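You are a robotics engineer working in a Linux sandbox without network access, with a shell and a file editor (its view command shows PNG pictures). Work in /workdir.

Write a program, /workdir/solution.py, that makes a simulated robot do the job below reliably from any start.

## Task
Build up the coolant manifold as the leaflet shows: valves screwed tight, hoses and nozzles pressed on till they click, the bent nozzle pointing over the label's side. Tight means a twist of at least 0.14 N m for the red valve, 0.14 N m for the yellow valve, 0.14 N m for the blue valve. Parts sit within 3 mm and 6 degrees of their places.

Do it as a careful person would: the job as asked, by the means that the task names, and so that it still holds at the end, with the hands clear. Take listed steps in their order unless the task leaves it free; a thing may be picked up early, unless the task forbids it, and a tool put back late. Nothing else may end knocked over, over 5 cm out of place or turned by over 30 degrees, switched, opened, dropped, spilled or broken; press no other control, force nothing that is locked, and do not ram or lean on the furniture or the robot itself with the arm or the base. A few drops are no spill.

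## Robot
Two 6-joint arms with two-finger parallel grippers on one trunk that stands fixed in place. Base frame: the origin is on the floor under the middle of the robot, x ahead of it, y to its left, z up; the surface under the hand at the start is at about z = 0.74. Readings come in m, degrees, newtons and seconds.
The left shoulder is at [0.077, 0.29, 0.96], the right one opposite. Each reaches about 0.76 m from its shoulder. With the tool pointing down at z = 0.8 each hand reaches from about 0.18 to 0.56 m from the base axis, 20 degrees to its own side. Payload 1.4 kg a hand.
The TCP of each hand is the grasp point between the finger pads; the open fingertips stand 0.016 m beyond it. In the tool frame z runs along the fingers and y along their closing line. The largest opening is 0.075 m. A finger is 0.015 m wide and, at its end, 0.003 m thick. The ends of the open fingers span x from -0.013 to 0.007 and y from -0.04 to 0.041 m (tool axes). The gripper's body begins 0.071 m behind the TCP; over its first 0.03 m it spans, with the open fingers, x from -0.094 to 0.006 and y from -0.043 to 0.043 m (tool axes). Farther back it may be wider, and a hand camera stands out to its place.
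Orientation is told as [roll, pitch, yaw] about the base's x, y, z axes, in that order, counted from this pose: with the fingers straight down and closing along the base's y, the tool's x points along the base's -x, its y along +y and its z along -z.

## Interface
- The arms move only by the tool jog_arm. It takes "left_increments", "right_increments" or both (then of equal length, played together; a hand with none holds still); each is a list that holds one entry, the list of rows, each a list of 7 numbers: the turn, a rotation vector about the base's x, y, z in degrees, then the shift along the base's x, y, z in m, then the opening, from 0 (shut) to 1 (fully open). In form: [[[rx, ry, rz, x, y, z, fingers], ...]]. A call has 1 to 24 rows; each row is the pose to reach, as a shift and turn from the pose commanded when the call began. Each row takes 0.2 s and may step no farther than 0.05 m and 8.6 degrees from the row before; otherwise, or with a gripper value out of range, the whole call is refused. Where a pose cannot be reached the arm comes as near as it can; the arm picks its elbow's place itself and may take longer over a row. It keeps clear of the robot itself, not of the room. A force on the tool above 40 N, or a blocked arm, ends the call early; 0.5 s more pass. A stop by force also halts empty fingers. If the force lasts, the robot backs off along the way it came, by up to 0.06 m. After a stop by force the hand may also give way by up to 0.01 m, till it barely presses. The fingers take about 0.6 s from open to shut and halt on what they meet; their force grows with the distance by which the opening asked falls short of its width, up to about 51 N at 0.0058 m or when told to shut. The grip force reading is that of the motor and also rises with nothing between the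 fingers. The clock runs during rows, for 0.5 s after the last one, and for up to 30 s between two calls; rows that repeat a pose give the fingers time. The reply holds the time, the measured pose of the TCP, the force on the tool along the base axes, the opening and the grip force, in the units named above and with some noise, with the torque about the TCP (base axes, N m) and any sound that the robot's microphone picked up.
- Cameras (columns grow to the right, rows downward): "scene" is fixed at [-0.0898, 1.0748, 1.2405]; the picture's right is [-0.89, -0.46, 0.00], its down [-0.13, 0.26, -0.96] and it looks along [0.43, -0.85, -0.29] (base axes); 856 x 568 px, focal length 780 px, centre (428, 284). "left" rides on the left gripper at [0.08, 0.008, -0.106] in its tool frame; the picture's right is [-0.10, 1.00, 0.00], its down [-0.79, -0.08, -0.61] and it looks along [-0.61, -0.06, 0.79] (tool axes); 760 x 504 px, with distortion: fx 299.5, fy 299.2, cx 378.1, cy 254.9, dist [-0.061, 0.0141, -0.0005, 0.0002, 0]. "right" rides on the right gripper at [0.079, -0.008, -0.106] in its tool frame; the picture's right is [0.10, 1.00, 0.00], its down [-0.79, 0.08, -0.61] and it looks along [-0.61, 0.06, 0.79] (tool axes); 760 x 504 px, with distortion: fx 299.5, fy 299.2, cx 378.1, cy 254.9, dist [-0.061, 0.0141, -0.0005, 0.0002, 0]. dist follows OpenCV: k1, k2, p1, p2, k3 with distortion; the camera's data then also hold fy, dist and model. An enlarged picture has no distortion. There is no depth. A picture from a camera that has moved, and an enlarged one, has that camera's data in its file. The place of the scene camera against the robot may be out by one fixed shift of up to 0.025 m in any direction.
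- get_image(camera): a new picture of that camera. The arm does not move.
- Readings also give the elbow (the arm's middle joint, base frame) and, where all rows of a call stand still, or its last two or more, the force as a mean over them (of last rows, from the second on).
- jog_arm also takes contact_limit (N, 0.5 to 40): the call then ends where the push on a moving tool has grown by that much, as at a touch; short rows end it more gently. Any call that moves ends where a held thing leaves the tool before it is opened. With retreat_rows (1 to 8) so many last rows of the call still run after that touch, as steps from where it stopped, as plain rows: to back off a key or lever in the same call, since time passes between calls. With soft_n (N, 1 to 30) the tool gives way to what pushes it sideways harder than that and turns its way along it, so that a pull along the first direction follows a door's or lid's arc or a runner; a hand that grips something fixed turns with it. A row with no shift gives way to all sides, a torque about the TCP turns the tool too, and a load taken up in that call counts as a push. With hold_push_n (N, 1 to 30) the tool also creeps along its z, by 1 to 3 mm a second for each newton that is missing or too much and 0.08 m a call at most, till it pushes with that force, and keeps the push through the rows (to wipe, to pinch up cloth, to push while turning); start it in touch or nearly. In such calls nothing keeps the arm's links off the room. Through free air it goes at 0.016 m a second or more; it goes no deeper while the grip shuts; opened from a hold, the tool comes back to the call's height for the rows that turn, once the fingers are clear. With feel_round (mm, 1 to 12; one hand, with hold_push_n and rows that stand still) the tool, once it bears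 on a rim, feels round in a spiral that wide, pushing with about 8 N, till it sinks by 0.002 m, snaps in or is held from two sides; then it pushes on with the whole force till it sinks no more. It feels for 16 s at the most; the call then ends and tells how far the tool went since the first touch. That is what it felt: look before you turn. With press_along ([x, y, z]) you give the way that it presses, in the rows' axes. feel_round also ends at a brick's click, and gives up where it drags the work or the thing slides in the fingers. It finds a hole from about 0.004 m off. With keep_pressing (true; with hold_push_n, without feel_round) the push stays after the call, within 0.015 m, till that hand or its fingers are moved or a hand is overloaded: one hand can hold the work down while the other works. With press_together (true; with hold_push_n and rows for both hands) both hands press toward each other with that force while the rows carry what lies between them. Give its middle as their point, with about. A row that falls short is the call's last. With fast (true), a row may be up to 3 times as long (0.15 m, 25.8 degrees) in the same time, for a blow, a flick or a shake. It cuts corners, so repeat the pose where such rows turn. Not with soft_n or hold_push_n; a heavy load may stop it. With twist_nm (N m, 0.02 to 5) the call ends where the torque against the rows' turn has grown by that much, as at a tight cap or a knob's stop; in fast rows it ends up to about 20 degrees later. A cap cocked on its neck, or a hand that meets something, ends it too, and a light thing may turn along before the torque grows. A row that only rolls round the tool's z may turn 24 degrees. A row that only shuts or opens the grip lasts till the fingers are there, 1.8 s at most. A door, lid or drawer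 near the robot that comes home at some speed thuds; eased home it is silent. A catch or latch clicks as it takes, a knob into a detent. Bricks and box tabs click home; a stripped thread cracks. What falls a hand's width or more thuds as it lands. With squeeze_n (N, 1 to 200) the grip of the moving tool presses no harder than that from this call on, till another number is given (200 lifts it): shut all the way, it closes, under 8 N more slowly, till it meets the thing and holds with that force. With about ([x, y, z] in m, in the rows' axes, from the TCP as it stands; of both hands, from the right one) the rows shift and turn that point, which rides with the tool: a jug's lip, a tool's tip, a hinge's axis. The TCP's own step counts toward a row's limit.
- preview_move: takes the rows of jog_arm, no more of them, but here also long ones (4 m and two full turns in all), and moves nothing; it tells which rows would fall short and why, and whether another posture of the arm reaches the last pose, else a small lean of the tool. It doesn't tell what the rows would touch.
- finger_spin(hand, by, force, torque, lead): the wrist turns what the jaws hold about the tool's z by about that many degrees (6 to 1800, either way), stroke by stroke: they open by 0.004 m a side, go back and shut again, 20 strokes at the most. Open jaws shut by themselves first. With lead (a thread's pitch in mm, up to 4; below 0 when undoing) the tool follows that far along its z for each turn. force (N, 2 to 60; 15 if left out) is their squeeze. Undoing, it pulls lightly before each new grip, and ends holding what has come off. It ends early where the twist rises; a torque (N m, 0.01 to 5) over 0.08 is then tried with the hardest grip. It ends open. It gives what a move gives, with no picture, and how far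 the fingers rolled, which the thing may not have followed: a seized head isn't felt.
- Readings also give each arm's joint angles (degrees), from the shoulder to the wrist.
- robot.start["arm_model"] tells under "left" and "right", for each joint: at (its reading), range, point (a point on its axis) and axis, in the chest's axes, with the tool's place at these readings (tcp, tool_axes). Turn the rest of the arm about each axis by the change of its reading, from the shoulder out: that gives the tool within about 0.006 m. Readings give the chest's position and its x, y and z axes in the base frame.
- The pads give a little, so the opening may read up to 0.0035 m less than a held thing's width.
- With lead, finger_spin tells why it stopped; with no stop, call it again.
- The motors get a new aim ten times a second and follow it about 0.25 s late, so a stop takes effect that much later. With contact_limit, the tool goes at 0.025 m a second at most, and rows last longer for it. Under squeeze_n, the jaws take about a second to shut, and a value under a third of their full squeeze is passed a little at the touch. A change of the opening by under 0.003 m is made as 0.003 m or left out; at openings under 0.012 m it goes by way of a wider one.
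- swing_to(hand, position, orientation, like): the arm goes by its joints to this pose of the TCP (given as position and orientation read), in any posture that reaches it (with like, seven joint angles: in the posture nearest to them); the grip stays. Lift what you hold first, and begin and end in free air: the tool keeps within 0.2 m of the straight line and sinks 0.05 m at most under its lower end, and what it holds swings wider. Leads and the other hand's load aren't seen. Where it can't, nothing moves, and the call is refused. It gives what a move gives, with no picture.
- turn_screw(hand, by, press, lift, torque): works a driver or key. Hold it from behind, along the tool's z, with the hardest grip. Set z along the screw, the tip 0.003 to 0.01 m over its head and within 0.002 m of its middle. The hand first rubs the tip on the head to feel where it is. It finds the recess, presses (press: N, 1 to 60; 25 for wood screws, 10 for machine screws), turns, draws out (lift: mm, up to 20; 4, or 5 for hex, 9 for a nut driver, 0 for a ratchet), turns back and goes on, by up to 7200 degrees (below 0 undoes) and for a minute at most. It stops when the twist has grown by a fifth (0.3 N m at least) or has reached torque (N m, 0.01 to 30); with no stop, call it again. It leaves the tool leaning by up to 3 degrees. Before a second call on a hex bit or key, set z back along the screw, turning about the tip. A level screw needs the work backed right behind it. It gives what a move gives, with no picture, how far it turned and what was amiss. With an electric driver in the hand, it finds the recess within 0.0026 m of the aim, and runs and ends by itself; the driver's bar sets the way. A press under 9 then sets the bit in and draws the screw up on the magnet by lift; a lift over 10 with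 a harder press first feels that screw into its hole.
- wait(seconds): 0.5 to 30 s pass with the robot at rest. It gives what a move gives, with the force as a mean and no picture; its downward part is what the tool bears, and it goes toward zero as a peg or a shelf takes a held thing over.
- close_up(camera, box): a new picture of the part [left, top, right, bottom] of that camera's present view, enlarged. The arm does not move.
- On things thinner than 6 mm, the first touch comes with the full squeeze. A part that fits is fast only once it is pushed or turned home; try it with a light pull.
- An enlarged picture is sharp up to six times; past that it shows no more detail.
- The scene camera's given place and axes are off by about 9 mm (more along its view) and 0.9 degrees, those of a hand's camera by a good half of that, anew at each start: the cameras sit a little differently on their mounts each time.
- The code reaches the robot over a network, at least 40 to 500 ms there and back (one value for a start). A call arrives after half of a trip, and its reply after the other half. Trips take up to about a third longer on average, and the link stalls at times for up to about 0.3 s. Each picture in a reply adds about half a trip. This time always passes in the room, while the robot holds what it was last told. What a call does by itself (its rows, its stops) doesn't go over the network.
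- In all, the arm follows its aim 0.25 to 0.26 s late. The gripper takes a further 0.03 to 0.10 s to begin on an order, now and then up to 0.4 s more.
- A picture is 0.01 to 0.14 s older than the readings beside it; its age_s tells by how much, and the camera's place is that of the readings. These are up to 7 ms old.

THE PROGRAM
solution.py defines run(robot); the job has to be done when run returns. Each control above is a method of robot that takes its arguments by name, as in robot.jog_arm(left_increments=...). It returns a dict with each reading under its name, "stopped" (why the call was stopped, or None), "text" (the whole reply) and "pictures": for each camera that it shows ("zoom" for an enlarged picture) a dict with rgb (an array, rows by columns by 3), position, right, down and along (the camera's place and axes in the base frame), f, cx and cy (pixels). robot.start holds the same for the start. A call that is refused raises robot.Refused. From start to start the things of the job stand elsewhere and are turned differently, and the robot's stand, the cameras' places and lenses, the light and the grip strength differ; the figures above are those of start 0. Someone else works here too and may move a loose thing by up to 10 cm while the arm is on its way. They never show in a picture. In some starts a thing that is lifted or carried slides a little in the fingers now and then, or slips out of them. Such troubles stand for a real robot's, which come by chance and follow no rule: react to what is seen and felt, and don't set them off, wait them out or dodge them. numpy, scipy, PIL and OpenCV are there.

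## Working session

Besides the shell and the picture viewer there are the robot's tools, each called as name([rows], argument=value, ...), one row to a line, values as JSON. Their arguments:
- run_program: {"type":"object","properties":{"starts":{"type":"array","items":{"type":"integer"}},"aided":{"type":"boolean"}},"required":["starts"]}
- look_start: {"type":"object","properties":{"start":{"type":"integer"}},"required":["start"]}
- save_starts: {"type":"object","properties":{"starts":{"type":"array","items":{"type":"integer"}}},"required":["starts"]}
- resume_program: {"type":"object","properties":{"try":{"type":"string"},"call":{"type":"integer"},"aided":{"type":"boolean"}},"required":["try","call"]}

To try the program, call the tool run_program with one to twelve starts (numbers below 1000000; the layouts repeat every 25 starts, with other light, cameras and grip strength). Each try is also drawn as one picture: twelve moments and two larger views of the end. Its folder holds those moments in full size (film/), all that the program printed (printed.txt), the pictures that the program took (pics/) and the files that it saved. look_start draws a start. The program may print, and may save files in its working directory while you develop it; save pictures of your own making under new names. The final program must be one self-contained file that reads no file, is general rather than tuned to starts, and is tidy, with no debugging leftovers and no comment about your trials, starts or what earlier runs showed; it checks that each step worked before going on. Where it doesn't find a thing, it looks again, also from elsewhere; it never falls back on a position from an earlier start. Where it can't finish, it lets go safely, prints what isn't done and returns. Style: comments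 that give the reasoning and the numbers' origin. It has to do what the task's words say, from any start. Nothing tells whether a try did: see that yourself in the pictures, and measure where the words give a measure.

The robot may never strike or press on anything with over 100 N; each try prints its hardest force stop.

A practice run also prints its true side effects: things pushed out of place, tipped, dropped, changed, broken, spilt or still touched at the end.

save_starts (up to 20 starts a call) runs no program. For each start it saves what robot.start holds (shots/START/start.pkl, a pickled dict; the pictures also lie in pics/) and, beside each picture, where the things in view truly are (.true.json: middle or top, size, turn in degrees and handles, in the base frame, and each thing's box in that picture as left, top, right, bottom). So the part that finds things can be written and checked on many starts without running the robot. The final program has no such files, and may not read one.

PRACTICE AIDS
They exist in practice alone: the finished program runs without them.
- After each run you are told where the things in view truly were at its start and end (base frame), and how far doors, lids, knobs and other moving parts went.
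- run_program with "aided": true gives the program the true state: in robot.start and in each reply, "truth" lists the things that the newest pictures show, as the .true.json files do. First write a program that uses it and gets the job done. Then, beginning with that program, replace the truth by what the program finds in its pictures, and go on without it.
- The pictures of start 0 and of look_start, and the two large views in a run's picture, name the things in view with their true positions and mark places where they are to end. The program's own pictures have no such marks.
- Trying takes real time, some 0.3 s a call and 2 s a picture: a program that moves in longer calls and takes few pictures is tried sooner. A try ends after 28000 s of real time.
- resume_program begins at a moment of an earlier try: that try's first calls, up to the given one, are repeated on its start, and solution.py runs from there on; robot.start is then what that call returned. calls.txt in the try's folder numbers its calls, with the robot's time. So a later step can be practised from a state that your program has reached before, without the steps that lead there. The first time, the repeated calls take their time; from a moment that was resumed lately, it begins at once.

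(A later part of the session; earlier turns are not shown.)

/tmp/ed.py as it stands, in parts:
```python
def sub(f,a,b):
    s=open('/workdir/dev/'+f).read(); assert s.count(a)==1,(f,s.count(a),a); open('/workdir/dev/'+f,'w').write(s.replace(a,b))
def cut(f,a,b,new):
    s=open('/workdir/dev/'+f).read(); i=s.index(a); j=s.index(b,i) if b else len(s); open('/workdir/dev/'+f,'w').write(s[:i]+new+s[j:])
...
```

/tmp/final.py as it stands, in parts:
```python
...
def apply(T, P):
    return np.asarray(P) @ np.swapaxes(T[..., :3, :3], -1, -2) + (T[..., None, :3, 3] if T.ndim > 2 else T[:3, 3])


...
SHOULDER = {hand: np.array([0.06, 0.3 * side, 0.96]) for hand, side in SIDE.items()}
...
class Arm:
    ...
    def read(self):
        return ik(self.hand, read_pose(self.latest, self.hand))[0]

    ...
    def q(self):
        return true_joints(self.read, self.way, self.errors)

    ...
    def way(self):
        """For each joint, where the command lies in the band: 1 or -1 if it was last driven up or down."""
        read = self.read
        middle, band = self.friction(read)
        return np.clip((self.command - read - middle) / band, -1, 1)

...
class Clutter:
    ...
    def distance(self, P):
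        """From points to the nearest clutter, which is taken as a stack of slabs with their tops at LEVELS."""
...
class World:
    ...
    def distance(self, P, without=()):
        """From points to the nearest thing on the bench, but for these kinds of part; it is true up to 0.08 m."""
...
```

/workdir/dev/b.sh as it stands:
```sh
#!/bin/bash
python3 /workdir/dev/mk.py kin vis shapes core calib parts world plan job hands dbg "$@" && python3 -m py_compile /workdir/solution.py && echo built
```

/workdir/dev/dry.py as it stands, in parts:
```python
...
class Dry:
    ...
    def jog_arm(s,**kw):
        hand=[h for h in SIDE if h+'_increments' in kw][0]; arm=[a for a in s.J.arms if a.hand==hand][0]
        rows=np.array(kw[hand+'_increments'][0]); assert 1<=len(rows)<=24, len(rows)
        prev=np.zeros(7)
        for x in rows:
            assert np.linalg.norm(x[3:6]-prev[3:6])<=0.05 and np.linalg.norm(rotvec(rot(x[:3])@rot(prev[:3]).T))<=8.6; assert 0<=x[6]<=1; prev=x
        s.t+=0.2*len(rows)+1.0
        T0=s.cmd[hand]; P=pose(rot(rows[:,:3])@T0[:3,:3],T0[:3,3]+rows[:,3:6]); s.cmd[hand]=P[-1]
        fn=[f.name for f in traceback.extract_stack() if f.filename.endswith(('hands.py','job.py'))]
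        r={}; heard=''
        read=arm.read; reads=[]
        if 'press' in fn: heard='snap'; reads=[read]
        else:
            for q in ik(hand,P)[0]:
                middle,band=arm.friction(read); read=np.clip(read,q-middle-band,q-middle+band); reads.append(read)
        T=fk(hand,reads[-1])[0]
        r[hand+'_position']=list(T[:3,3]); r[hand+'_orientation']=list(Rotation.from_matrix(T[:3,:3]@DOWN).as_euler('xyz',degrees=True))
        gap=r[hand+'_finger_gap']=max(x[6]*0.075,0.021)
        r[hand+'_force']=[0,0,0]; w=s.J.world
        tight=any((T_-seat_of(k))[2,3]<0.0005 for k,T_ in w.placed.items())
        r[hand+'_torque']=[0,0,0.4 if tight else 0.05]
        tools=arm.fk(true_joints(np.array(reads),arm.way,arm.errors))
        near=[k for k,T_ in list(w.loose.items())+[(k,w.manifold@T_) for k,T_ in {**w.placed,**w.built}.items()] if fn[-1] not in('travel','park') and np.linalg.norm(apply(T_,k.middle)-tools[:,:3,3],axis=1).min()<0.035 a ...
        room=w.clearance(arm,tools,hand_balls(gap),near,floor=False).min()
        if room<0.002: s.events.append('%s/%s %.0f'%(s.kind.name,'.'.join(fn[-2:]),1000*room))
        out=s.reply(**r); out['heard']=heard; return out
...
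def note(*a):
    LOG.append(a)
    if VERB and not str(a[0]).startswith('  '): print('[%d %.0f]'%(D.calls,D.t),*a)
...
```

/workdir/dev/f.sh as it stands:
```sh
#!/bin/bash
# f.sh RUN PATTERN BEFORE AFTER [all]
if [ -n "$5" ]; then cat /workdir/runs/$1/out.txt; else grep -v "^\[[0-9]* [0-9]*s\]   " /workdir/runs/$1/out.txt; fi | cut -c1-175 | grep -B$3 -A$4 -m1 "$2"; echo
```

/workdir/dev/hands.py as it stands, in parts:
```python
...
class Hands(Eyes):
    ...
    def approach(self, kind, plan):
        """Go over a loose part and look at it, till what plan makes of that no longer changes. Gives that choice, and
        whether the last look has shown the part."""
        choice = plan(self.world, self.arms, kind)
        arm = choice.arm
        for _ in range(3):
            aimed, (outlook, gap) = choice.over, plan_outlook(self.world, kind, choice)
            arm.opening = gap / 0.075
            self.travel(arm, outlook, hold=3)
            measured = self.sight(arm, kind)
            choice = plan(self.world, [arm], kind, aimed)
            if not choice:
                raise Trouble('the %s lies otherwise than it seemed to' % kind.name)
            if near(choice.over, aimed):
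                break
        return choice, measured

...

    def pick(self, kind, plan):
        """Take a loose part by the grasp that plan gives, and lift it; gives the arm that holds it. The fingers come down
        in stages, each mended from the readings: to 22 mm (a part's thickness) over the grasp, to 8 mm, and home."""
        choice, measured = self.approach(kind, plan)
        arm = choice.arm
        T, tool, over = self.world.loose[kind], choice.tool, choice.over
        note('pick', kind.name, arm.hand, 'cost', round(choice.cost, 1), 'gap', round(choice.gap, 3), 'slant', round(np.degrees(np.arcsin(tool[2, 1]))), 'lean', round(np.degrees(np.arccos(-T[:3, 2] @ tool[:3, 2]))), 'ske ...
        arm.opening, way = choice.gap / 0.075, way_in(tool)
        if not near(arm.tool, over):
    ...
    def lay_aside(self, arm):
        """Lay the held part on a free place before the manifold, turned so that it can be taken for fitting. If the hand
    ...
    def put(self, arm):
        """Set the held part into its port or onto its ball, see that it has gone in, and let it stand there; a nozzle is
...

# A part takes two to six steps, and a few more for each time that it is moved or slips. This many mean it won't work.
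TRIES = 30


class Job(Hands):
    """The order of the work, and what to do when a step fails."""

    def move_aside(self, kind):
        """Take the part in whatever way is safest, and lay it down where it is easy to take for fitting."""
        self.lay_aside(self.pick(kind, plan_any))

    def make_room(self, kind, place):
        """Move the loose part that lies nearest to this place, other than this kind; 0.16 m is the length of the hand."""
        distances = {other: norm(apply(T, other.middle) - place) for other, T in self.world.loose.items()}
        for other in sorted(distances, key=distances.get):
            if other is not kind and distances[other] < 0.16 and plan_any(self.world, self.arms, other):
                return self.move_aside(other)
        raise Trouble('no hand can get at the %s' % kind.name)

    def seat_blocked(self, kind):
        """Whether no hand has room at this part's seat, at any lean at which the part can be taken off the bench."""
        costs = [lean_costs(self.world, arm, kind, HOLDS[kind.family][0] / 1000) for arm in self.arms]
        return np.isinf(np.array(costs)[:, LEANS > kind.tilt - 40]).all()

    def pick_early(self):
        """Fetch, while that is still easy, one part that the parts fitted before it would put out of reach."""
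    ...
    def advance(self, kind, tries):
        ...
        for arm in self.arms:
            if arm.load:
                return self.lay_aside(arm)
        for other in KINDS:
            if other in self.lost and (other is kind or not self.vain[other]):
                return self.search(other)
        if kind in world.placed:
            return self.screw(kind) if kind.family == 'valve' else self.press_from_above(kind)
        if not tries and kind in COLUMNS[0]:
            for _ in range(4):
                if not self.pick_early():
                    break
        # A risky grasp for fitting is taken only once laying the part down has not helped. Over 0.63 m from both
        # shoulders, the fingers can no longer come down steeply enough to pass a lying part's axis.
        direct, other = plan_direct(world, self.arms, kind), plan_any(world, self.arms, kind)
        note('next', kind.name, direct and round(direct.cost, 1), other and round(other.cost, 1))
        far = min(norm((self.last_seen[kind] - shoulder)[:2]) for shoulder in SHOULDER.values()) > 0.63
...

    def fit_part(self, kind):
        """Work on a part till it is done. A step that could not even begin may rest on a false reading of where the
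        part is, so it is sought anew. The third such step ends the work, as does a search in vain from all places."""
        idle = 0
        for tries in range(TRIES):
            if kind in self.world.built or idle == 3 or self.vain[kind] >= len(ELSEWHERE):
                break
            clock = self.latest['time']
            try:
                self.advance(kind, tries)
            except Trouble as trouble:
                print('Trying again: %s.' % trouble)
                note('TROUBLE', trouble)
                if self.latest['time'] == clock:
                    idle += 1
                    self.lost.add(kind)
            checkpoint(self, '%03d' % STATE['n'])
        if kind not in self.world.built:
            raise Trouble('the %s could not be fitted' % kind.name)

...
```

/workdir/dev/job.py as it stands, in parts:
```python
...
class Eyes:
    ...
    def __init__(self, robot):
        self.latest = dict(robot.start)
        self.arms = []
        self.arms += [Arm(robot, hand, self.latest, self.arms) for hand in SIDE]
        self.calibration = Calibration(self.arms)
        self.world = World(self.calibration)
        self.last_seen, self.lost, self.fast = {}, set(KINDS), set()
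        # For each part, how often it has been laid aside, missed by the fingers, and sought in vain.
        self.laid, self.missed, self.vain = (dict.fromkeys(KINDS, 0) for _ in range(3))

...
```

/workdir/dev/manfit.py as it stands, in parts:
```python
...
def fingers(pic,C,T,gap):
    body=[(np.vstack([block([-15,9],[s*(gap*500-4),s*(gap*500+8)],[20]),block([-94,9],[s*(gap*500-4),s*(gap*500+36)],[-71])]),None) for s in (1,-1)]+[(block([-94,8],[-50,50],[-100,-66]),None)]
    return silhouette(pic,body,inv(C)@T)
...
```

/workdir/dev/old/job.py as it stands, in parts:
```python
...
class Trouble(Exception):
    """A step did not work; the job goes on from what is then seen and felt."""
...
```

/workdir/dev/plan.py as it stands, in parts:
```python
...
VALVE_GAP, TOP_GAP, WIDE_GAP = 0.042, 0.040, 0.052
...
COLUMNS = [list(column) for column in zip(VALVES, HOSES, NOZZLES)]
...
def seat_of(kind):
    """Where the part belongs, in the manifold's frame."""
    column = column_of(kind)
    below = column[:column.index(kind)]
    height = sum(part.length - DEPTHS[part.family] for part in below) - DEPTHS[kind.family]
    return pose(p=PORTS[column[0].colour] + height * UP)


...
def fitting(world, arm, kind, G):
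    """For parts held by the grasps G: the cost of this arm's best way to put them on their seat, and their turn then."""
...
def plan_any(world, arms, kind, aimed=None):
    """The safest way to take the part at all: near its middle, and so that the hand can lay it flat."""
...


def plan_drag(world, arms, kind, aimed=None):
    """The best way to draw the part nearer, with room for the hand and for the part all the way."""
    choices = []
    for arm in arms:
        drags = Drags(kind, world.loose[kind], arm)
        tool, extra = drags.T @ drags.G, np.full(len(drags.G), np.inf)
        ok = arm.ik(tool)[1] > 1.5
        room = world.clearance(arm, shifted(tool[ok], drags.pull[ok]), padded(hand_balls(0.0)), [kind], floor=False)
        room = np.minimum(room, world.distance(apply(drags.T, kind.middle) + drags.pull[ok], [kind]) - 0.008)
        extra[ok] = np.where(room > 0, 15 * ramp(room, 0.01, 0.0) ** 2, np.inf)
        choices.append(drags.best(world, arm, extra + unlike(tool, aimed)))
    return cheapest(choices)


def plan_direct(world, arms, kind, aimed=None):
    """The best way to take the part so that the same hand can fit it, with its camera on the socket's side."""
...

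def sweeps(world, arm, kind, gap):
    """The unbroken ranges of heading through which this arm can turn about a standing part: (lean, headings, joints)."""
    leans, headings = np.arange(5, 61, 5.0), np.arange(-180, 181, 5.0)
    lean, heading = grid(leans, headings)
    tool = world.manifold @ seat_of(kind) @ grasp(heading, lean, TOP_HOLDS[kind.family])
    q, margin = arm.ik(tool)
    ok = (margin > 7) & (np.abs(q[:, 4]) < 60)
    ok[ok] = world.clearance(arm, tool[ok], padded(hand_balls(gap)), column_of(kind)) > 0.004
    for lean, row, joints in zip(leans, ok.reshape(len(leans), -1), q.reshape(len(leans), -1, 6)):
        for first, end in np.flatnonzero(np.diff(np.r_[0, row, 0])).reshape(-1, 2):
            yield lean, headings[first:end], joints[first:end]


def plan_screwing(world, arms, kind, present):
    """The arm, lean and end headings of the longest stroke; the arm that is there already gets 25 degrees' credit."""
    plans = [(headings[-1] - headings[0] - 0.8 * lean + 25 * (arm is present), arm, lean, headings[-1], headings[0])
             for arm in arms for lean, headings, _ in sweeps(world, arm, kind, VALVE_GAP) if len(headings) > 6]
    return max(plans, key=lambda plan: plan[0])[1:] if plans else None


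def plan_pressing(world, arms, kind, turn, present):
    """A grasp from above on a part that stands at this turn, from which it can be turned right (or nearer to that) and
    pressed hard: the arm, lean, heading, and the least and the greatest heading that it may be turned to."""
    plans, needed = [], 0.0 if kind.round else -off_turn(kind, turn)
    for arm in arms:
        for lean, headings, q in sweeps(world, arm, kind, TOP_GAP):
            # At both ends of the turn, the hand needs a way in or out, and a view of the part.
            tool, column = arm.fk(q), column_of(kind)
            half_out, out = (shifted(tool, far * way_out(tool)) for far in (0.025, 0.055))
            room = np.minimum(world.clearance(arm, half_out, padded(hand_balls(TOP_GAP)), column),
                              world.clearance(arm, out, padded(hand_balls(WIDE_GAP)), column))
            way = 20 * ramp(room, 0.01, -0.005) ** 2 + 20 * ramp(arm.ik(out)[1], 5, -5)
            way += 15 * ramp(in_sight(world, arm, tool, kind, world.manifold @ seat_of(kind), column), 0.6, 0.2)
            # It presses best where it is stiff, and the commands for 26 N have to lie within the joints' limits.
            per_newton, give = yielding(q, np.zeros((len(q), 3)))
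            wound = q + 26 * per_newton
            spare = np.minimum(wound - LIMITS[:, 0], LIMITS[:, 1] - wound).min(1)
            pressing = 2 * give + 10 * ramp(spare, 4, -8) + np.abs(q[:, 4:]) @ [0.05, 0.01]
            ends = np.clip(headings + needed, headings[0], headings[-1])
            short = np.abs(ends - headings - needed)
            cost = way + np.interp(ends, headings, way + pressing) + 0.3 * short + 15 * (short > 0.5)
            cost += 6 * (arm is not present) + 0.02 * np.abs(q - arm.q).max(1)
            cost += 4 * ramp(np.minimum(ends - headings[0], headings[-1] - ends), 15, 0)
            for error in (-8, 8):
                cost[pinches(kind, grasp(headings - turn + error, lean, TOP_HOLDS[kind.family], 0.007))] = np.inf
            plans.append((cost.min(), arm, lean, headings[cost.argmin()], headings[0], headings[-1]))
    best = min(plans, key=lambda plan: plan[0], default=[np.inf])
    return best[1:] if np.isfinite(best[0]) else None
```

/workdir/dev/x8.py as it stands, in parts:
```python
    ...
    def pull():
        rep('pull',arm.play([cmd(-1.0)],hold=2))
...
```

```bash
cd /workdir/dev; mkdir -p old/v065; cp *.py old/v065/; python3 - <<'E'
exec(open('/tmp/ed.py').read())
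# 1, 3: limits on risky grasps
sub('hands.py',"""            choice = plan(self.world, [arm], kind, aimed)
            if not choice:""","""            choice = kind in self.world.loose and plan(self.world, [arm], kind, aimed)
            if not choice:""")
cut('hands.py',"    def pick(self, kind, plan):","        arm = choice.arm\n        T, tool, over",'''    def pick(self, kind, plan, limit):
        """Take a loose part by the grasp that plan gives, unless a close look puts its cost well over the limit, and lift
        it; gives the arm that holds it. The fingers come down in stages, each mended from the readings: to 22 mm (a part's
        thickness) over the grasp, to 8 mm, and home."""
        choice, measured = self.approach(kind, plan)
        if choice.cost > limit + 3:
            self.missed[kind] += 1
            raise Trouble('the %s is harder to take than it seemed' % kind.name)
''')
cut('hands.py',"# A part takes two to six steps","    def make_room(",'''# A part takes two to six steps, and a few more for each time that it is moved or slips. This many mean it won't work.
TRIES = 30
# A grasp that costs more than this is so slanted or so shallow that the part may squirt out of the closing fingers.
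RISKY = 15


class Job(Hands):
    """The order of the work, and what to do when a step fails."""

    def move_aside(self, kind):
        """Take the part in whatever way is safest, and lay it down where it is easy to take for fitting. A far one that
        is risky to take, or has been missed, is only drawn nearer: a miss may push it out of reach."""
        choice, drag = plan_any(self.world, self.arms, kind), plan_drag(self.world, self.arms, kind)
        limit = np.clip(drag.cost + 5, RISKY - 2, RISKY + 5) - 5 * self.missed[kind] if drag else np.inf
        note('aside', kind.name, choice and round(choice.cost, 1), drag and round(drag.cost, 1))
        if drag and (not choice or choice.cost > limit):
            self.drag(kind)
        else:
            self.lay_aside(self.pick(kind, plan_any, limit))

''')
cut('hands.py',"        if not tries and kind in COLUMNS[0]:","    def fit_part(",'''        if tries < 4 and kind in COLUMNS[0]:
            for _ in range(4):
                if not self.pick_early():
                    break
        # A risky grasp for fitting is taken only once laying the part down has not helped.
        direct, limit = plan_direct(world, self.arms, kind), RISKY + 12 * self.laid[kind] - 5 * self.missed[kind]
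        note('next', kind.name, direct and round(direct.cost, 1), limit)
        if direct and direct.cost < limit:
            self.put(self.pick(kind, plan_direct, limit))
        elif not (plan_any(world, self.arms, kind) or plan_drag(world, self.arms, kind)):
            self.make_room(kind, self.last_seen[kind])
        elif self.seat_blocked(kind):
            self.make_room(kind, apply(world.manifold, seat_of(kind)[:3, 3]) - [0.08, 0, 0])
        else:
            self.move_aside(kind)

''')
cut('plan.py',"def plan_drag(","    for arm in arms:\n        drags",'''def plan_drag(world, arms, kind, aimed=None):
    """The best way to draw a far part nearer, with room for the hand and for the part all the way. Far is over 0.63 m from
    both shoulders, where the fingers can no longer come down steeply enough to pass a lying part's axis."""
    choices, middle = [], apply(world.loose[kind], kind.middle)
    if min(norm((middle - shoulder)[:2]) for shoulder in SHOULDER.values()) < 0.63:
        return None
''')
sub('plan.py',"world.distance(apply(drags.T, kind.middle) + drags.pull[ok], [kind])","world.distance(middle + drags.pull[ok], [kind])")
# 2: bent elbow for screwing
sub('plan.py','''def sweeps(world, arm, kind, gap):
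    """The unbroken ranges of heading through which this arm can turn about a standing part: (lean, headings, joints)."""''',
'''def sweeps(world, arm, kind, gap, elbow=0):
    """The unbroken ranges of heading through which this arm can turn about a standing part, with the elbow bent by so
    many degrees or more: (lean, headings, joints)."""''')
sub('plan.py',"ok = (margin > 7) & (np.abs(q[:, 4]) < 60)","ok = (margin > 7) & (np.abs(q[:, 4]) < 60) & (q[:, 2] > elbow)")
cut('plan.py',"def plan_screwing(","def plan_pressing(",'''def plan_screwing(world, arms, kind, present):
    """The arm, lean and end headings of the longest stroke, or None; the arm that is there already gets 25 degrees' credit.
    Strokes with a nearly straight elbow are the last resort, as the hand then strays from its readings."""
    for elbow in (50, 0):
        plans = [(headings[-1] - headings[0] - 0.8 * lean + 25 * (arm is present), arm, lean, headings[-1], headings[0])
                 for arm in arms for lean, headings, _ in sweeps(world, arm, kind, VALVE_GAP, elbow) if len(headings) > 6]
        if plans:
            return max(plans, key=lambda plan: plan[0])[1:]
    return None


''')
sub('job.py',"how often it has been laid aside, missed by the fingers, and sought in vain.","how often it has been laid aside, missed or found too hard to take, and sought in vain.")
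E
./b.sh y2; grep -n "def pick" dry.py; (python3 dry.py 1 2 4 9 10 > /tmp/d1.txt 2>&1 &) ; python3 dry.py 12 13 14 19 23; sleep 20; cat /tmp/d1.txt
```

```text
built
68:def pick(s,kind,*a): D.kind=kind; return _pick(s,kind,*a)
L12 ok cpu 192 sim 1052 calls 486 lays 6 above 5 early ['medium hose'] risky [] trouble [] touch ['bent nozzle/advance.press_from_above 1']
L13 ok cpu 177 sim 1137 calls 534 lays 8 above 5 early [] risky ['medium hose 8 s-18', 'fan nozzle 11 s17'] trouble [] touch ['fan nozzle/move_aside.pick -7', 'medium hose/move_aside.drag -1', 'medium hose/move_aside.drag -3', 'medium hose/move_aside.drag -4', 'medium hose/move_aside.pick -9', 'medium hose/move_aside.pick 0']
L14 ok cpu 91 sim 1101 calls 512 lays 7 above 5 early ['fan nozzle'] risky [] trouble [] touch ['bent nozzle/advance.press_from_above 1', 'short hose/move_aside.pick 1']
L19 ok cpu 72 sim 1090 calls 504 lays 6 above 6 early [] risky [] trouble [] touch ['bent nozzle/advance.press_from_above 0', 'bent nozzle/advance.press_from_above 1', 'bent nozzle/advance.press_from_above 2', 'bent nozzle/press_from_above.let_go -0', 'bent nozzle/press_from_above.let_go 1', 'fan nozzle/move_aside.drag -2', 'fan nozzle/move_aside.drag 1']
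Still running in the background as job /tmp/bash_jobs.1000/8d1d6a9a47ed (pid 22707).
```

```bash
sleep 100; cat /tmp/bash_jobs.1000/8d1d6a9a47ed/stdout | tail -7; echo ---; cat /tmp/d1.txt; ps aux | grep dry.py | head; nproc; uptime
```

```text
L19 ok cpu 72 sim 1090 calls 504 lays 6 above 6 early [] risky [] trouble [] touch ['bent nozzle/advance.press_from_above 0', 'bent nozzle/advance.press_from_above 1', 'bent nozzle/advance.press_from_above 2', 'bent nozzle/press_from_above.let_go -0', 'bent nozzle/press_from_above.let_go 1', 'fan nozzle/move_aside.drag -2', 'fan nozzle/move_aside.drag 1']
L23 ok cpu 53 sim 1029 calls 480 lays 3 above 6 early [] risky ['red valve 11 s-18'] trouble [] touch ['bent nozzle/advance.press_from_above -0', 'bent nozzle/advance.press_from_above 1', 'bent nozzle/press_from_above.let_go -0', 'bent nozzle/press_from_above.let_go 2', 'red valve/advance.pick 0', 'red valve/advance.pick 1']
L1 ok cpu 95 sim 1030 calls 481 lays 5 above 6 early ['yellow valve'] risky [] trouble [] touch ['bent nozzle/advance.press_from_above 1', 'bent nozzle/advance.press_from_above 2', 'bent nozzle/press_from_above.let_go -0', 'bent nozzle/press_from_above.let_go 1', 'red valve/stroke.sweep 2', 'yellow valve/move_aside.lay_aside -1', 'yellow valve/move_aside.pick -2', 'yellow valve/move_aside.pick -6']
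L2 ok cpu 67 sim 999 calls 458 lays 5 above 6 early [] risky [] trouble [] touch ['bent nozzle/advance.press_from_above -0', 'bent nozzle/advance.press_from_above 1', 'bent nozzle/press_from_above.let_go -0', 'bent nozzle/press_from_above.let_go 0']
L4 ok cpu 67 sim 1033 calls 483 lays 5 above 6 early ['yellow valve'] risky [] trouble [] touch ['bent nozzle/advance.press_from_above -0', 'bent nozzle/advance.press_from_above 1', 'bent nozzle/press_from_above.let_go -0', 'bent nozzle/press_from_above.let_go 1', 'medium hose/move_aside.pick 0', 'red valve/stroke.sweep 2']
L9 ok cpu 48 sim 997 calls 462 lays 4 above 6 early ['fan nozzle'] risky [] trouble [] touch ['bent nozzle/advance.press_from_above -0', 'bent nozzle/advance.press_from_above 1', 'bent nozzle/press_from_above.let_go -0', 'bent nozzle/press_from_above.let_go 0', 'yellow valve/stroke.sweep 2']
L10 ok cpu 123 sim 1124 calls 522 lays 7 above 6 early ['fan nozzle', 'bent nozzle'] risky [] trouble [] touch ['bent nozzle/advance.press_from_above 1', 'bent nozzle/press_from_above.let_go -0', 'bent nozzle/press_from_above.let_go 2', 'jet nozzle/move_aside.drag 0']
---
L1 ok cpu 95 sim 1030 calls 481 lays 5 above 6 early ['yellow valve'] risky [] trouble [] touch ['bent nozzle/advance.press_from_above 1', 'bent nozzle/advance.press_from_above 2', 'bent nozzle/press_from_above.let_go -0', 'bent nozzle/press_from_above.let_go 1', 'red valve/stroke.sweep 2', 'yellow valve/move_aside.lay_aside -1', 'yellow valve/move_aside.pick -2', 'yellow valve/move_aside.pick -6']
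L2 ok cpu 67 sim 999 calls 458 lays 5 above 6 early [] risky [] trouble [] touch ['bent nozzle/advance.press_from_above -0', 'bent nozzle/advance.press_from_above 1', 'bent nozzle/press_from_above.let_go -0', 'bent nozzle/press_from_above.let_go 0']
L4 ok cpu 67 sim 1033 calls 483 lays 5 above 6 early ['yellow valve'] risky [] trouble [] touch ['bent nozzle/advance.press_from_above -0', 'bent nozzle/advance.press_from_above 1', 'bent nozzle/press_from_above.let_go -0', 'bent nozzle/press_from_above.let_go 1', 'medium hose/move_aside.pick 0', 'red valve/stroke.sweep 2']
L9 ok cpu 48 sim 997 calls 462 lays 4 above 6 early ['fan nozzle'] risky [] trouble [] touch ['bent nozzle/advance.press_from_above -0', 'bent nozzle/advance.press_from_above 1', 'bent nozzle/press_from_above.let_go -0', 'bent nozzle/press_from_above.let_go 0', 'yellow valve/stroke.sweep 2']
L10 ok cpu 123 sim 1124 calls 522 lays 7 above 6 early ['fan nozzle', 'bent nozzle'] risky [] trouble [] touch ['bent nozzle/advance.press_from_above 1', 'bent nozzle/press_from_above.let_go -0', 'bent nozzle/press_from_above.let_go 2', 'jet nozzle/move_aside.drag 0']
agent    22852  0.0  0.0   4320  2660 ?        S    18:25   0:00 grep dry.py
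2
 18:25:11 up 12:43,  0 users,  load average: 0.19, 0.91, 0.85
```

run_program(starts=[823,814,822,813,810,812,819,809])

```text
start 823: the program ran to its end; ended at 1544 s after 699 calls; force stops 0; side effects: none; picture: runs/068_start823/film.png
truly, at the start (base frame, m): red valve middle [0.429, 0.174, 0.753], turned -73.0 degrees; long jointed hose middle [0.678, -0.088, 0.798], turned -107.0 degrees; jet nozzle middle [0.729, -0.234, 0.748], turned -63.0 degrees; yellow valve middle [0.565, 0.092, 0.753], turned -56.0 degrees; short jointed hose middle [0.553, 0.031, 0.751], turned -116.0 degrees; fan nozzle middle [0.372, -0.128, 0.749], turned -171.0 degrees; blue valve middle [0.325, 0.12, 0.753], turned -175.0 degrees; medium jointed hose middle [0.431, 0.087, 0.751], turned 71.0 degrees; bent nozzle middle [0.346, 0.026, 0.749], turned -86.0 degrees; valve block middle [0.47, 0.43, 0.748], turned -90.0 degrees
truly, at the end (base frame, m): red valve middle [0.48, 0.245, 0.804], turned 180.0 degrees; long jointed hose middle [0.48, 0.245, 0.868], turned -37.0 degrees; jet nozzle middle [0.48, 0.245, 0.924], turned 97.0 degrees; yellow valve middle [0.48, 0.17, 0.804], turned -162.0 degrees; short jointed hose middle [0.48, 0.17, 0.852], turned -126.0 degrees; fan nozzle middle [0.48, 0.17, 0.891], turned 90.0 degrees; blue valve middle [0.48, 0.095, 0.804], turned 159.0 degrees; medium jointed hose middle [0.48, 0.095, 0.86], turned 150.0 degrees; bent nozzle middle [0.474, 0.095, 0.905], turned -90.0 degrees; valve block middle [0.47, 0.43, 0.748], turned -90.0 degrees; scrap tray middle [0.46, 0.66, 0.754], turned -90.0 degrees
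Trying again: the fingers missed the jet nozzle.
Trying again: the jet nozzle is not where it was.
Trying again: the fingers missed the jet nozzle.
Trying again: the jet nozzle is not where it was.
Trying again: the jet nozzle is not where it was.
Trying again: the jet nozzle is harder to take than it seemed.
All nine parts are fitted and checked.

start 814: the program ran to its end; ended at 1525 s after 673 calls; force stops 0; side effects: none; picture: runs/068_start814/film.png
truly, at the start (base frame, m): red valve middle [0.536, 0.202, 0.753], turned -151.0 degrees; long jointed hose middle [0.568, -0.304, 0.798], turned -87.0 degrees; jet nozzle middle [0.376, -0.16, 0.748], turned -147.0 degrees; yellow valve middle [0.552, 0.097, 0.753], turned -14.0 degrees; short jointed hose middle [0.621, -0.069, 0.751], turned -9.0 degrees; fan nozzle middle [0.431, -0.015, 0.749], turned 169.0 degrees; blue valve middle [0.37, 0.15, 0.753], turned -78.0 degrees; medium jointed hose middle [0.556, -0.421, 0.751], turned -12.0 degrees; bent nozzle middle [0.497, -0.197, 0.749], turned 48.0 degrees; valve block middle [0.47, 0.23, 0.748], turned -90.0 degrees; scrap tray middle [0.46, 0.46, 0.754], turned -90.0 degrees; hose board middle [0.565, -0.244, 0.751], turned -87.0 degrees
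truly, at the end (base frame, m): red valve middle [0.48, 0.045, 0.804], turned 120.0 degrees; yellow valve middle [0.48, -0.03, 0.804], turned 117.0 degrees; short jointed hose middle [0.48, -0.03, 0.852], turned 24.0 degrees; fan nozzle middle [0.48, -0.03, 0.891], turned 90.0 degrees; blue valve middle [0.48, -0.105, 0.804], turned 139.0 degrees; medium jointed hose middle [0.48, -0.105, 0.86], turned -163.0 degrees; bent nozzle middle [0.474, -0.105, 0.905], turned -90.0 degrees; scrap tray middle [0.46, 0.46, 0.754], turned -90.0 degrees; valve block middle [0.47, 0.23, 0.748], turned -90.0 degrees; hose board middle [0.565, -0.244, 0.751], turned -88.0 degrees
Trying again: the bent nozzle is not in the fingers.
Trying again: the bent nozzle sits oddly in the fingers.
All nine parts are fitted and checked.

start 822: the program ran to its end; ended at 1281 s after 655 calls; force stops 0; side effects: none; picture: runs/068_start822/film.png
truly, at the start (base frame, m): red valve middle [0.571, 0.153, 0.753], turned -175.0 degrees; long jointed hose middle [0.656, -0.282, 0.798], turned -55.0 degrees; jet nozzle middle [0.411, -0.187, 0.748], turned -60.0 degrees; yellow valve middle [0.359, -0.027, 0.753], turned -153.0 degrees; short jointed hose middle [0.376, 0.056, 0.751], turned -115.0 degrees; fan nozzle middle [0.431, 0.076, 0.75], turned 57.0 degrees; blue valve middle [0.57, 0.268, 0.753], turned 87.0 degrees; medium jointed hose middle [0.526, 0.005, 0.751], turned -102.0 degrees; bent nozzle middle [0.386, 0.182, 0.749], turned 29.0 degrees; valve block middle [0.47, 0.33, 0.748], turned -90.0 degrees; scrap tray middle [0.46, 0.56, 0.754], turned -90.0 degrees; leaflet middle [0.769, 0.105, 0.873], turned -93.0 degrees
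truly, at the end (base frame, m): red valve middle [0.48, 0.145, 0.804], turned 147.0 degrees; long jointed hose middle [0.48, 0.145, 0.868], turned -26.0 degrees; jet nozzle middle [0.48, 0.145, 0.924], turned -130.0 degrees; yellow valve middle [0.48, 0.07, 0.804], turned -153.0 degrees; short jointed hose middle [0.48, 0.07, 0.852], turned -169.0 degrees; fan nozzle middle [0.481, 0.07, 0.892], turned 90.0 degrees; blue valve middle [0.48, -0.005, 0.804], turned 135.0 degrees; medium jointed hose middle [0.48, -0.005, 0.86], turned -154.0 degrees; bent nozzle middle [0.474, -0.005, 0.905], turned -91.0 degrees; scrap tray middle [0.46, 0.56, 0.754], turned -90.0 degrees; valve block middle [0.47, 0.33, 0.748], turned -90.0 degrees; cone head middle [0.44, 0.72, 0.784], turned -90.0 degrees; rusty bearing middle [0.54, 0.73, 0.746], turned -90.0 degrees
All nine parts are fitted and checked.

start 813: the program ran to its end; ended at 1457 s after 692 calls; force stops 0; side effects: none; picture: runs/068_start813/film.png
truly, at the start (base frame, m): red valve middle [0.498, 0.047, 0.756], turned 116.0 degrees; long jointed hose middle [0.59, -0.408, 0.798], turned -83.0 degrees; jet nozzle middle [0.447, -0.204, 0.748], turned 117.0 degrees; yellow valve middle [0.44, -0.051, 0.753], turned 138.0 degrees; short jointed hose middle [0.521, -0.132, 0.751], turned 73.0 degrees; fan nozzle middle [0.7, -0.369, 0.749], turned -167.0 degrees; blue valve middle [0.629, 0.172, 0.753], turned 51.0 degrees; medium jointed hose middle [0.737, -0.327, 0.751], turned 59.0 degrees; bent nozzle middle [0.479, -0.312, 0.749], turned -176.0 degrees; valve block middle [0.47, 0.18, 0.748], turned -90.0 degrees; hose board middle [0.582, -0.348, 0.751], turned -83.0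 degrees; scrap tray middle [0.46, 0.41, 0.754], turned -90.0 degrees
truly, at the end (base frame, m): red valve middle [0.48, -0.005, 0.804], turned 149.0 degrees; yellow valve middle [0.48, -0.08, 0.804], turned -122.0 degrees; short jointed hose middle [0.48, -0.08, 0.852], turned -148.0 degrees; fan nozzle middle [0.48, -0.08, 0.891], turned 90.0 degrees; blue valve middle [0.48, -0.155, 0.804], turned -174.0 degrees; medium jointed hose middle [0.48, -0.155, 0.86], turned -78.0 degrees; bent nozzle middle [0.475, -0.155, 0.905], turned -91.0 degrees; cone head middle [0.44, 0.57, 0.784], turned -90.0 degrees; scrap tray middle [0.46, 0.41, 0.754], turned -90.0 degrees; rusty bearing middle [0.54, 0.58, 0.746], turned -90.0 degrees; hose board middle [0.582, -0.352, 0.751], turned -84.0 degrees; valve block middle [0.47, 0.18, 0.748], turned -90.0 degrees
All nine parts are fitted and checked.

start 810: the program ran to its end; ended at 1288 s after 670 calls; force stops 0; side effects: none; picture: runs/068_start810/film.png
truly, at the start (base frame, m): red valve middle [0.542, 0.148, 0.753], turned -55.0 degrees; long jointed hose middle [0.573, -0.403, 0.798], turned -83.0 degrees; jet nozzle middle [0.753, -0.213, 0.748], turned -150.0 degrees; yellow valve middle [0.527, -0.073, 0.753], turned 153.0 degrees; short jointed hose middle [0.406, 0.047, 0.751], turned 137.0 degrees; fan nozzle middle [0.593, -0.161, 0.749], turned 79.0 degrees; blue valve middle [0.322, 0.047, 0.753], turned 116.0 degrees; medium jointed hose middle [0.443, -0.305, 0.751], turned 88.0 degrees; bent nozzle middle [0.571, -0.005, 0.749], turned -60.0 degrees; valve block middle [0.47, 0.23, 0.748], turned -90.0 degrees; hose board middle [0.565, -0.344, 0.751], turned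 -83.0 degrees; scrap tray middle [0.46, 0.46, 0.754], turned -90.0 degrees
truly, at the end (base frame, m): red valve middle [0.48, 0.045, 0.804], turned -175.0 degrees; long jointed hose middle [0.48, 0.045, 0.868], turned -37.0 degrees; jet nozzle middle [0.48, 0.045, 0.924], turned -163.0 degrees; yellow valve middle [0.48, -0.03, 0.804], turned -140.0 degrees; short jointed hose middle [0.48, -0.03, 0.852], turned -140.0 degrees; fan nozzle middle [0.48, -0.03, 0.891], turned 91.0 degrees; blue valve middle [0.48, -0.105, 0.804], turned 158.0 degrees; medium jointed hose middle [0.48, -0.105, 0.86], turned -160.0 degrees; bent nozzle middle [0.475, -0.105, 0.905], turned -90.0 degrees; scrap tray middle [0.46, 0.46, 0.754], turned -90.0 degrees; cone head middle [0.44, 0.62, 0.784], turned -90.0 degrees; hose board middle [0.565, -0.344, 0.751], turned -83.0 degrees; valve block middle [0.47, 0.23, 0.748], turned -90.0 degrees; rusty bearing middle [0.54, 0.63, 0.746], turned -90.0 degrees
Trying again: the bent nozzle sits oddly in the fingers.
All nine parts are fitted and checked.

start 812: the program ran to its end; ended at 1527 s after 653 calls; force stops 0; side effects: none; picture: runs/068_start812/film.png
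truly, at the start (base frame, m): red valve middle [0.327, 0.057, 0.753], turned -28.0 degrees; long jointed hose middle [0.58, -0.36, 0.798], turned -90.0 degrees; jet nozzle middle [0.679, -0.255, 0.748], turned -26.0 degrees; yellow valve middle [0.608, 0.297, 0.753], turned 22.0 degrees; short jointed hose middle [0.444, 0.045, 0.751], turned 90.0 degrees; fan nozzle middle [0.511, -0.466, 0.749], turned 3.0 degrees; blue valve middle [0.589, 0.126, 0.753], turned 175.0 degrees; medium jointed hose middle [0.571, -0.016, 0.751], turned 13.0 degrees; bent nozzle middle [0.407, -0.148, 0.749], turned 178.0 degrees; valve block middle [0.47, 0.23, 0.748], turned -90.0 degrees; scrap tray middle [0.46, 0.46, 0.754], turned -90.0 degrees; hose board middle [0.58, -0.3, 0.751], turned -90.0 degrees
truly, at the end (base frame, m): red valve middle [0.48, 0.045, 0.804], turned 108.0 degrees; long jointed hose middle [0.48, 0.045, 0.868], turned -121.0 degrees; jet nozzle middle [0.48, 0.045, 0.924], turned -133.0 degrees; yellow valve middle [0.48, -0.03, 0.804], turned 116.0 degrees; short jointed hose middle [0.48, -0.03, 0.852], turned 155.0 degrees; fan nozzle middle [0.539, -0.274, 0.754], turned -31.0 degrees; blue valve middle [0.48, -0.105, 0.804], turned -140.0 degrees; medium jointed hose middle [0.48, -0.105, 0.86], turned -140.0 degrees; bent nozzle middle [0.407, -0.148, 0.749], turned 178.0 degrees; scrap tray middle [0.46, 0.46, 0.754], turned -90.0 degrees; valve block middle [0.47, 0.23, 0.748], turned -90.0 degrees; hose board middle [0.58, -0.3, 0.751], turned -90.0 degrees
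Trying again: the blue valve is not in the fingers.
Trying again: the fan nozzle is not in the fingers.
Trying again: the fan nozzle is not where it was.
Trying again: the fan nozzle is not where it was.
Trying again: the fan nozzle is not where it was.
Trying again: the fan nozzle is not where it was.
Trying again: the fan nozzle is not where it was.
Trying again: the fan nozzle is not where it was.
Trying again: the fan nozzle is not where it was.
Trying again: the fan nozzle is not where it was.
Trying again: the fan nozzle is not where it was.
Trying again: the fan nozzle is not where it was.
Trying again: the fan nozzle is not where it was.
Trying again: the fan nozzle is not where it was.
Trying again: the fan nozzle is not where it was.
Trying again: the fan nozzle is not where it was.
Not done: the fan nozzle, the bent nozzle.

start 819: the program ran to its end; ended at 1367 s after 632 calls; force stops 0; side effects: none; picture: runs/068_start819/film.png
truly, at the start (base frame, m): red valve middle [0.399, 0.092, 0.753], turned 107.0 degrees; long jointed hose middle [0.569, -0.377, 0.798], turned -99.0 degrees; jet nozzle middle [0.349, -0.137, 0.748], turned 15.0 degrees; yellow valve middle [0.599, -0.178, 0.753], turned -59.0 degrees; short jointed hose middle [0.465, -0.008, 0.751], turned 113.0 degrees; fan nozzle middle [0.806, -0.253, 0.749], turned -65.0 degrees; blue valve middle [0.543, 0.31, 0.755], turned 77.0 degrees; medium jointed hose middle [0.702, -0.279, 0.751], turned 26.0 degrees; bent nozzle middle [0.375, -0.414, 0.749], turned 109.0 degrees; hose board middle [0.579, -0.317, 0.751], turned -99.0 degrees; valve block middle [0.532, 0.201, 0.748], turned -101.0 degrees
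truly, at the end (base frame, m): red valve middle [0.53, 0.045, 0.804], turned -155.0 degrees; long jointed hose middle [0.53, 0.045, 0.868], turned 22.0 degrees; jet nozzle middle [0.53, 0.045, 0.924], turned -136.0 degrees; yellow valve middle [0.53, -0.03, 0.804], turned -96.0 degrees; short jointed hose middle [0.53, -0.03, 0.852], turned -140.0 degrees; fan nozzle middle [0.531, -0.03, 0.892], turned 91.0 degrees; blue valve middle [0.53, -0.105, 0.804], turned 160.0 degrees; medium jointed hose middle [0.53, -0.105, 0.86], turned -156.0 degrees; bent nozzle middle [0.524, -0.105, 0.905], turned -91.0 degrees; scrap tray middle [0.51, 0.46, 0.754], turned -90.0 degrees; cone head middle [0.49, 0.62, 0.784], turned -90.0 degrees; hose board middle [0.578, -0.317, 0.751], turned -99.0 degrees; valve block middle [0.532, 0.201, 0.748], turned -101.0 degrees; rusty bearing middle [0.59, 0.63, 0.746], turned -90.0 degrees
Trying again: the short hose is not where it was.
All nine parts are fitted and checked.

start 809: the program ran to its end; ended at 1317 s after 662 calls; force stops 0; side effects: none; picture: runs/068_start809/film.png
truly, at the start (base frame, m): red valve middle [0.478, 0.078, 0.753], turned -71.0 degrees; long jointed hose middle [0.53, -0.396, 0.798], turned -114.0 degrees; jet nozzle middle [0.724, -0.26, 0.748], turned -74.0 degrees; yellow valve middle [0.586, 0.274, 0.753], turned 109.0 degrees; short jointed hose middle [0.427, -0.203, 0.751], turned 128.0 degrees; fan nozzle middle [0.608, -0.177, 0.749], turned 36.0 degrees; blue valve middle [0.448, -0.034, 0.753], turned -167.0 degrees; medium jointed hose middle [0.469, -0.131, 0.751], turned -174.0 degrees; bent nozzle middle [0.417, -0.116, 0.749], turned -104.0 degrees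; hose board middle [0.555, -0.341, 0.751], turned -114.0 degrees; valve block middle [0.52, 0.23, 0.748], turned -90.0 degrees
truly, at the end (base frame, m): red valve middle [0.53, 0.045, 0.804], turned 117.0 degrees; long jointed hose middle [0.53, 0.045, 0.868], turned -113.0 degrees; jet nozzle middle [0.53, 0.045, 0.924], turned 112.0 degrees; yellow valve middle [0.53, -0.03, 0.804], turned 141.0 degrees; short jointed hose middle [0.53, -0.03, 0.852], turned -81.0 degrees; fan nozzle middle [0.531, -0.03, 0.891], turned 90.0 degrees; blue valve middle [0.53, -0.105, 0.804], turned -104.0 degrees; medium jointed hose middle [0.53, -0.105, 0.86], turned -74.0 degrees; bent nozzle middle [0.525, -0.105, 0.905], turned -89.0 degrees; scrap tray middle [0.51, 0.46, 0.754], turned -90.0 degrees; hose board middle [0.554, -0.341, 0.751], turned -114.0 degrees; valve block middle [0.52, 0.23, 0.748], turned -90.0 degrees
Trying again: the short hose is not where it was.
Trying again: the fan nozzle cannot be seen from here.
All nine parts are fitted and checked.
```

```bash
cd /workdir/dev; ./f.sh 068_start812 "fan nozzle is not in the fingers" 14 50; ls ../runs/068_start812 | tail -30 | tr '\n' ' '
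```

```text
[539 1098s] gauge [0.87 0.48 1.  ] [-0.2 -0.2 -0.5] [ 0.  -0.  -0.4] tilt 0.2 turn 38.3
[540 1100s] next fan nozzle None 15
[540 1100s] aside fan nozzle 0.7 None
[542 1106s] doubt [0.86 0.99 1.  ]
[542 1106s] sight fan nozzle True [0.86 0.99 1.  ] [ 3.6 -4.4 -1.7] tilt 105 z 746.6
[542 1106s] pick fan nozzle right cost 0.8 gap 0.036 slant 0 lean 115 skew 0 q [ -11.   51.   87.   40.   10. -104.]
[548 1116s] lay fan nozzle [ 420.   -320.    749.87] heading 105 q [-15.  47.  96.  47.  -9.  59.]
[556 1135s] next fan nozzle 8.3 27
[559 1143s] doubt [0.83 0.99 1.  ]
[559 1143s] sight fan nozzle True [0.82 0.99 1.  ] [-1.1  1.4  0.1] tilt 104 z 749.1
[559 1143s] pick fan nozzle right cost 8.3 gap 0.036 slant 6 lean 80 skew 0 q [ 12.  41. 111.  33.  24. -90.]
[566 1152s] held fan nozzle 0.99 [ 0.3  0.1 -1.8  1.5  0.4  0. ] gap 0.0216
[566 1152s] put fan nozzle [1.78] [10.]
[567 1155s] STOP stopped in row 11 (right hand): the held thing left the tool; the commanded pose is now the measured one [ 24.   5. 120.   4.  27. -52.]
[567 1155s] TROUBLE the fan nozzle is not in the fingers
[572 1162s] found fan nozzle [ 529.36 -269.08  749.37] [  40.81  -48.35 -216.21] [  0.81   0.62 114.88]
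[572 1162s] next fan nozzle 32.0 15
[572 1162s] aside fan nozzle 23.4 None
[574 1182s] doubt [0.61 0.14 1.  ]
[574 1182s] sight fan nozzle False [0.61 0.14 1.  ] [-3.1 -2.9  0.2] tilt 104 z 749.6
[574 1182s] TROUBLE the fan nozzle is not where it was
[578 1188s] found fan nozzle [ 527.89 -270.56  749.38] [-1.47 -1.49  0.01] [  0.83   0.63 120.1 ]
[578 1188s] next fan nozzle 32.1 15
[578 1188s] aside fan nozzle 22.1 None
[580 1208s] doubt [0.56 0.11 1.  ]
[580 1208s] sight fan nozzle False [0.56 0.11 1.  ] [-1.  -5.  -0.1] tilt 104 z 749.3
[580 1208s] TROUBLE the fan nozzle is not where it was
[584 1216s] found fan nozzle [ 527.5  -270.69  749.34] [-0.39 -0.13 -0.04] [  0.83   0.65 130.55]
[584 1216s] next fan nozzle 32.4 15
[584 1216s] aside fan nozzle 21.5 None
[586 1236s] doubt [0.62 0.2  1.  ]
[586 1236s] sight fan nozzle False [0.62 0.2  1.  ] [0.6 0.1 0. ] tilt 103 z 749.4
[586 1236s] TROUBLE the fan nozzle is not where it was
[590 1243s] found fan nozzle [ 528.05 -269.19  749.33] [ 0.55  1.5  -0.01] [  0.82   0.63 124.72]
[590 1243s] next fan nozzle 32.2 15
[590 1243s] aside fan nozzle 22.2 None
[592 1263s] doubt [0.56 0.12 1.  ]
[592 1263s] sight fan nozzle False [0.6 0.2 1. ] [ 0.9 -6.2 -2. ] tilt 100 z 747.4
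[592 1263s] TROUBLE the fan nozzle is not where it was
[596 1270s] found fan nozzle [ 528.35 -270.78  749.37] [ 0.3  -1.59  0.04] [  0.82   0.67 137.89]
[596 1270s] next fan nozzle 32.2 15
[596 1270s] aside fan nozzle 22.1 None
[598 1289s] doubt [0.55 0.12 1.  ]
[598 1289s] sight fan nozzle False [0.55 0.12 1.  ] [-3.  -3.3  0.2] tilt 106 z 749.6
[598 1289s] TROUBLE the fan nozzle is not where it was
[602 1296s] found fan nozzle [ 527.62 -270.73  749.4 ] [-0.73  0.05  0.03] [  0.83   0.65 134.13]
[602 1296s] next fan nozzle 32.2 15
[602 1296s] aside fan nozzle 21.5 None
[604 1314s] doubt [0.64 0.14 0.94]
[604 1314s] sight fan nozzle False [0.64 0.14 0.94] [ 0.  -0.9  0.2] tilt 105 z 749.6
[604 1314s] TROUBLE the fan nozzle is not where it was
[608 1321s] found fan nozzle [ 527.81 -269.32  749.36] [ 0.2   1.41 -0.05] [  0.83   0.63 120.55]
[608 1321s] next fan nozzle 32.3 15
[608 1321s] aside fan nozzle 21.6 None
[610 1336s] doubt [0.61 0.12 0.96]
[610 1336s] sight fan nozzle False [0.58 0.16 0.96] [-0.1 -6.4 -0.4] tilt 98 z 748.9
[610 1336s] TROUBLE the fan nozzle is not where it was
[614 1343s] found fan nozzle [ 527.42 -269.07  749.35] [-0.4   0.25 -0.01] [  0.83   0.73 173.31]
[614 1343s] next fan nozzle 32.4 15
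[614 1343s] aside fan nozzle 20.9 None
[616 1363s] doubt [0.62 0.21 1.  ]
[616 1363s] sight fan nozzle False [0.62 0.21 1.  ] [ 0.2 -1.4  0.5] tilt 103 z 749.8
[616 1363s] TROUBLE the fan nozzle is not where it was
[620 1371s] found fan nozzle [ 527.98 -268.87  749.23] [ 0.57  0.2  -0.12] [  0.81   0.63 120.73]
[620 1371s] next fan nozzle 32.5 15

v596_search.jpg v598_sight.jpg v600_search.jpg v602_search.jpg v604_sight.jpg v606_search.jpg v608_search.jpg v610_sight.jpg v612_search.jpg v614_search.jpg v616_sight.jpg v618_search.jpg v620_search.jpg v622_sight.jpg v624_search.jpg v626_search.jpg v628_sight.jpg v630_search.jpg v632_search.jpg v634_sight.jpg v636_search.jpg v638_search.jpg v640_sight.jpg v642_search.jpg v644_search.jpg v646_sight.jpg v648_search.jpg v650_search.jpg v652_sight.jpg votes.npy 
```

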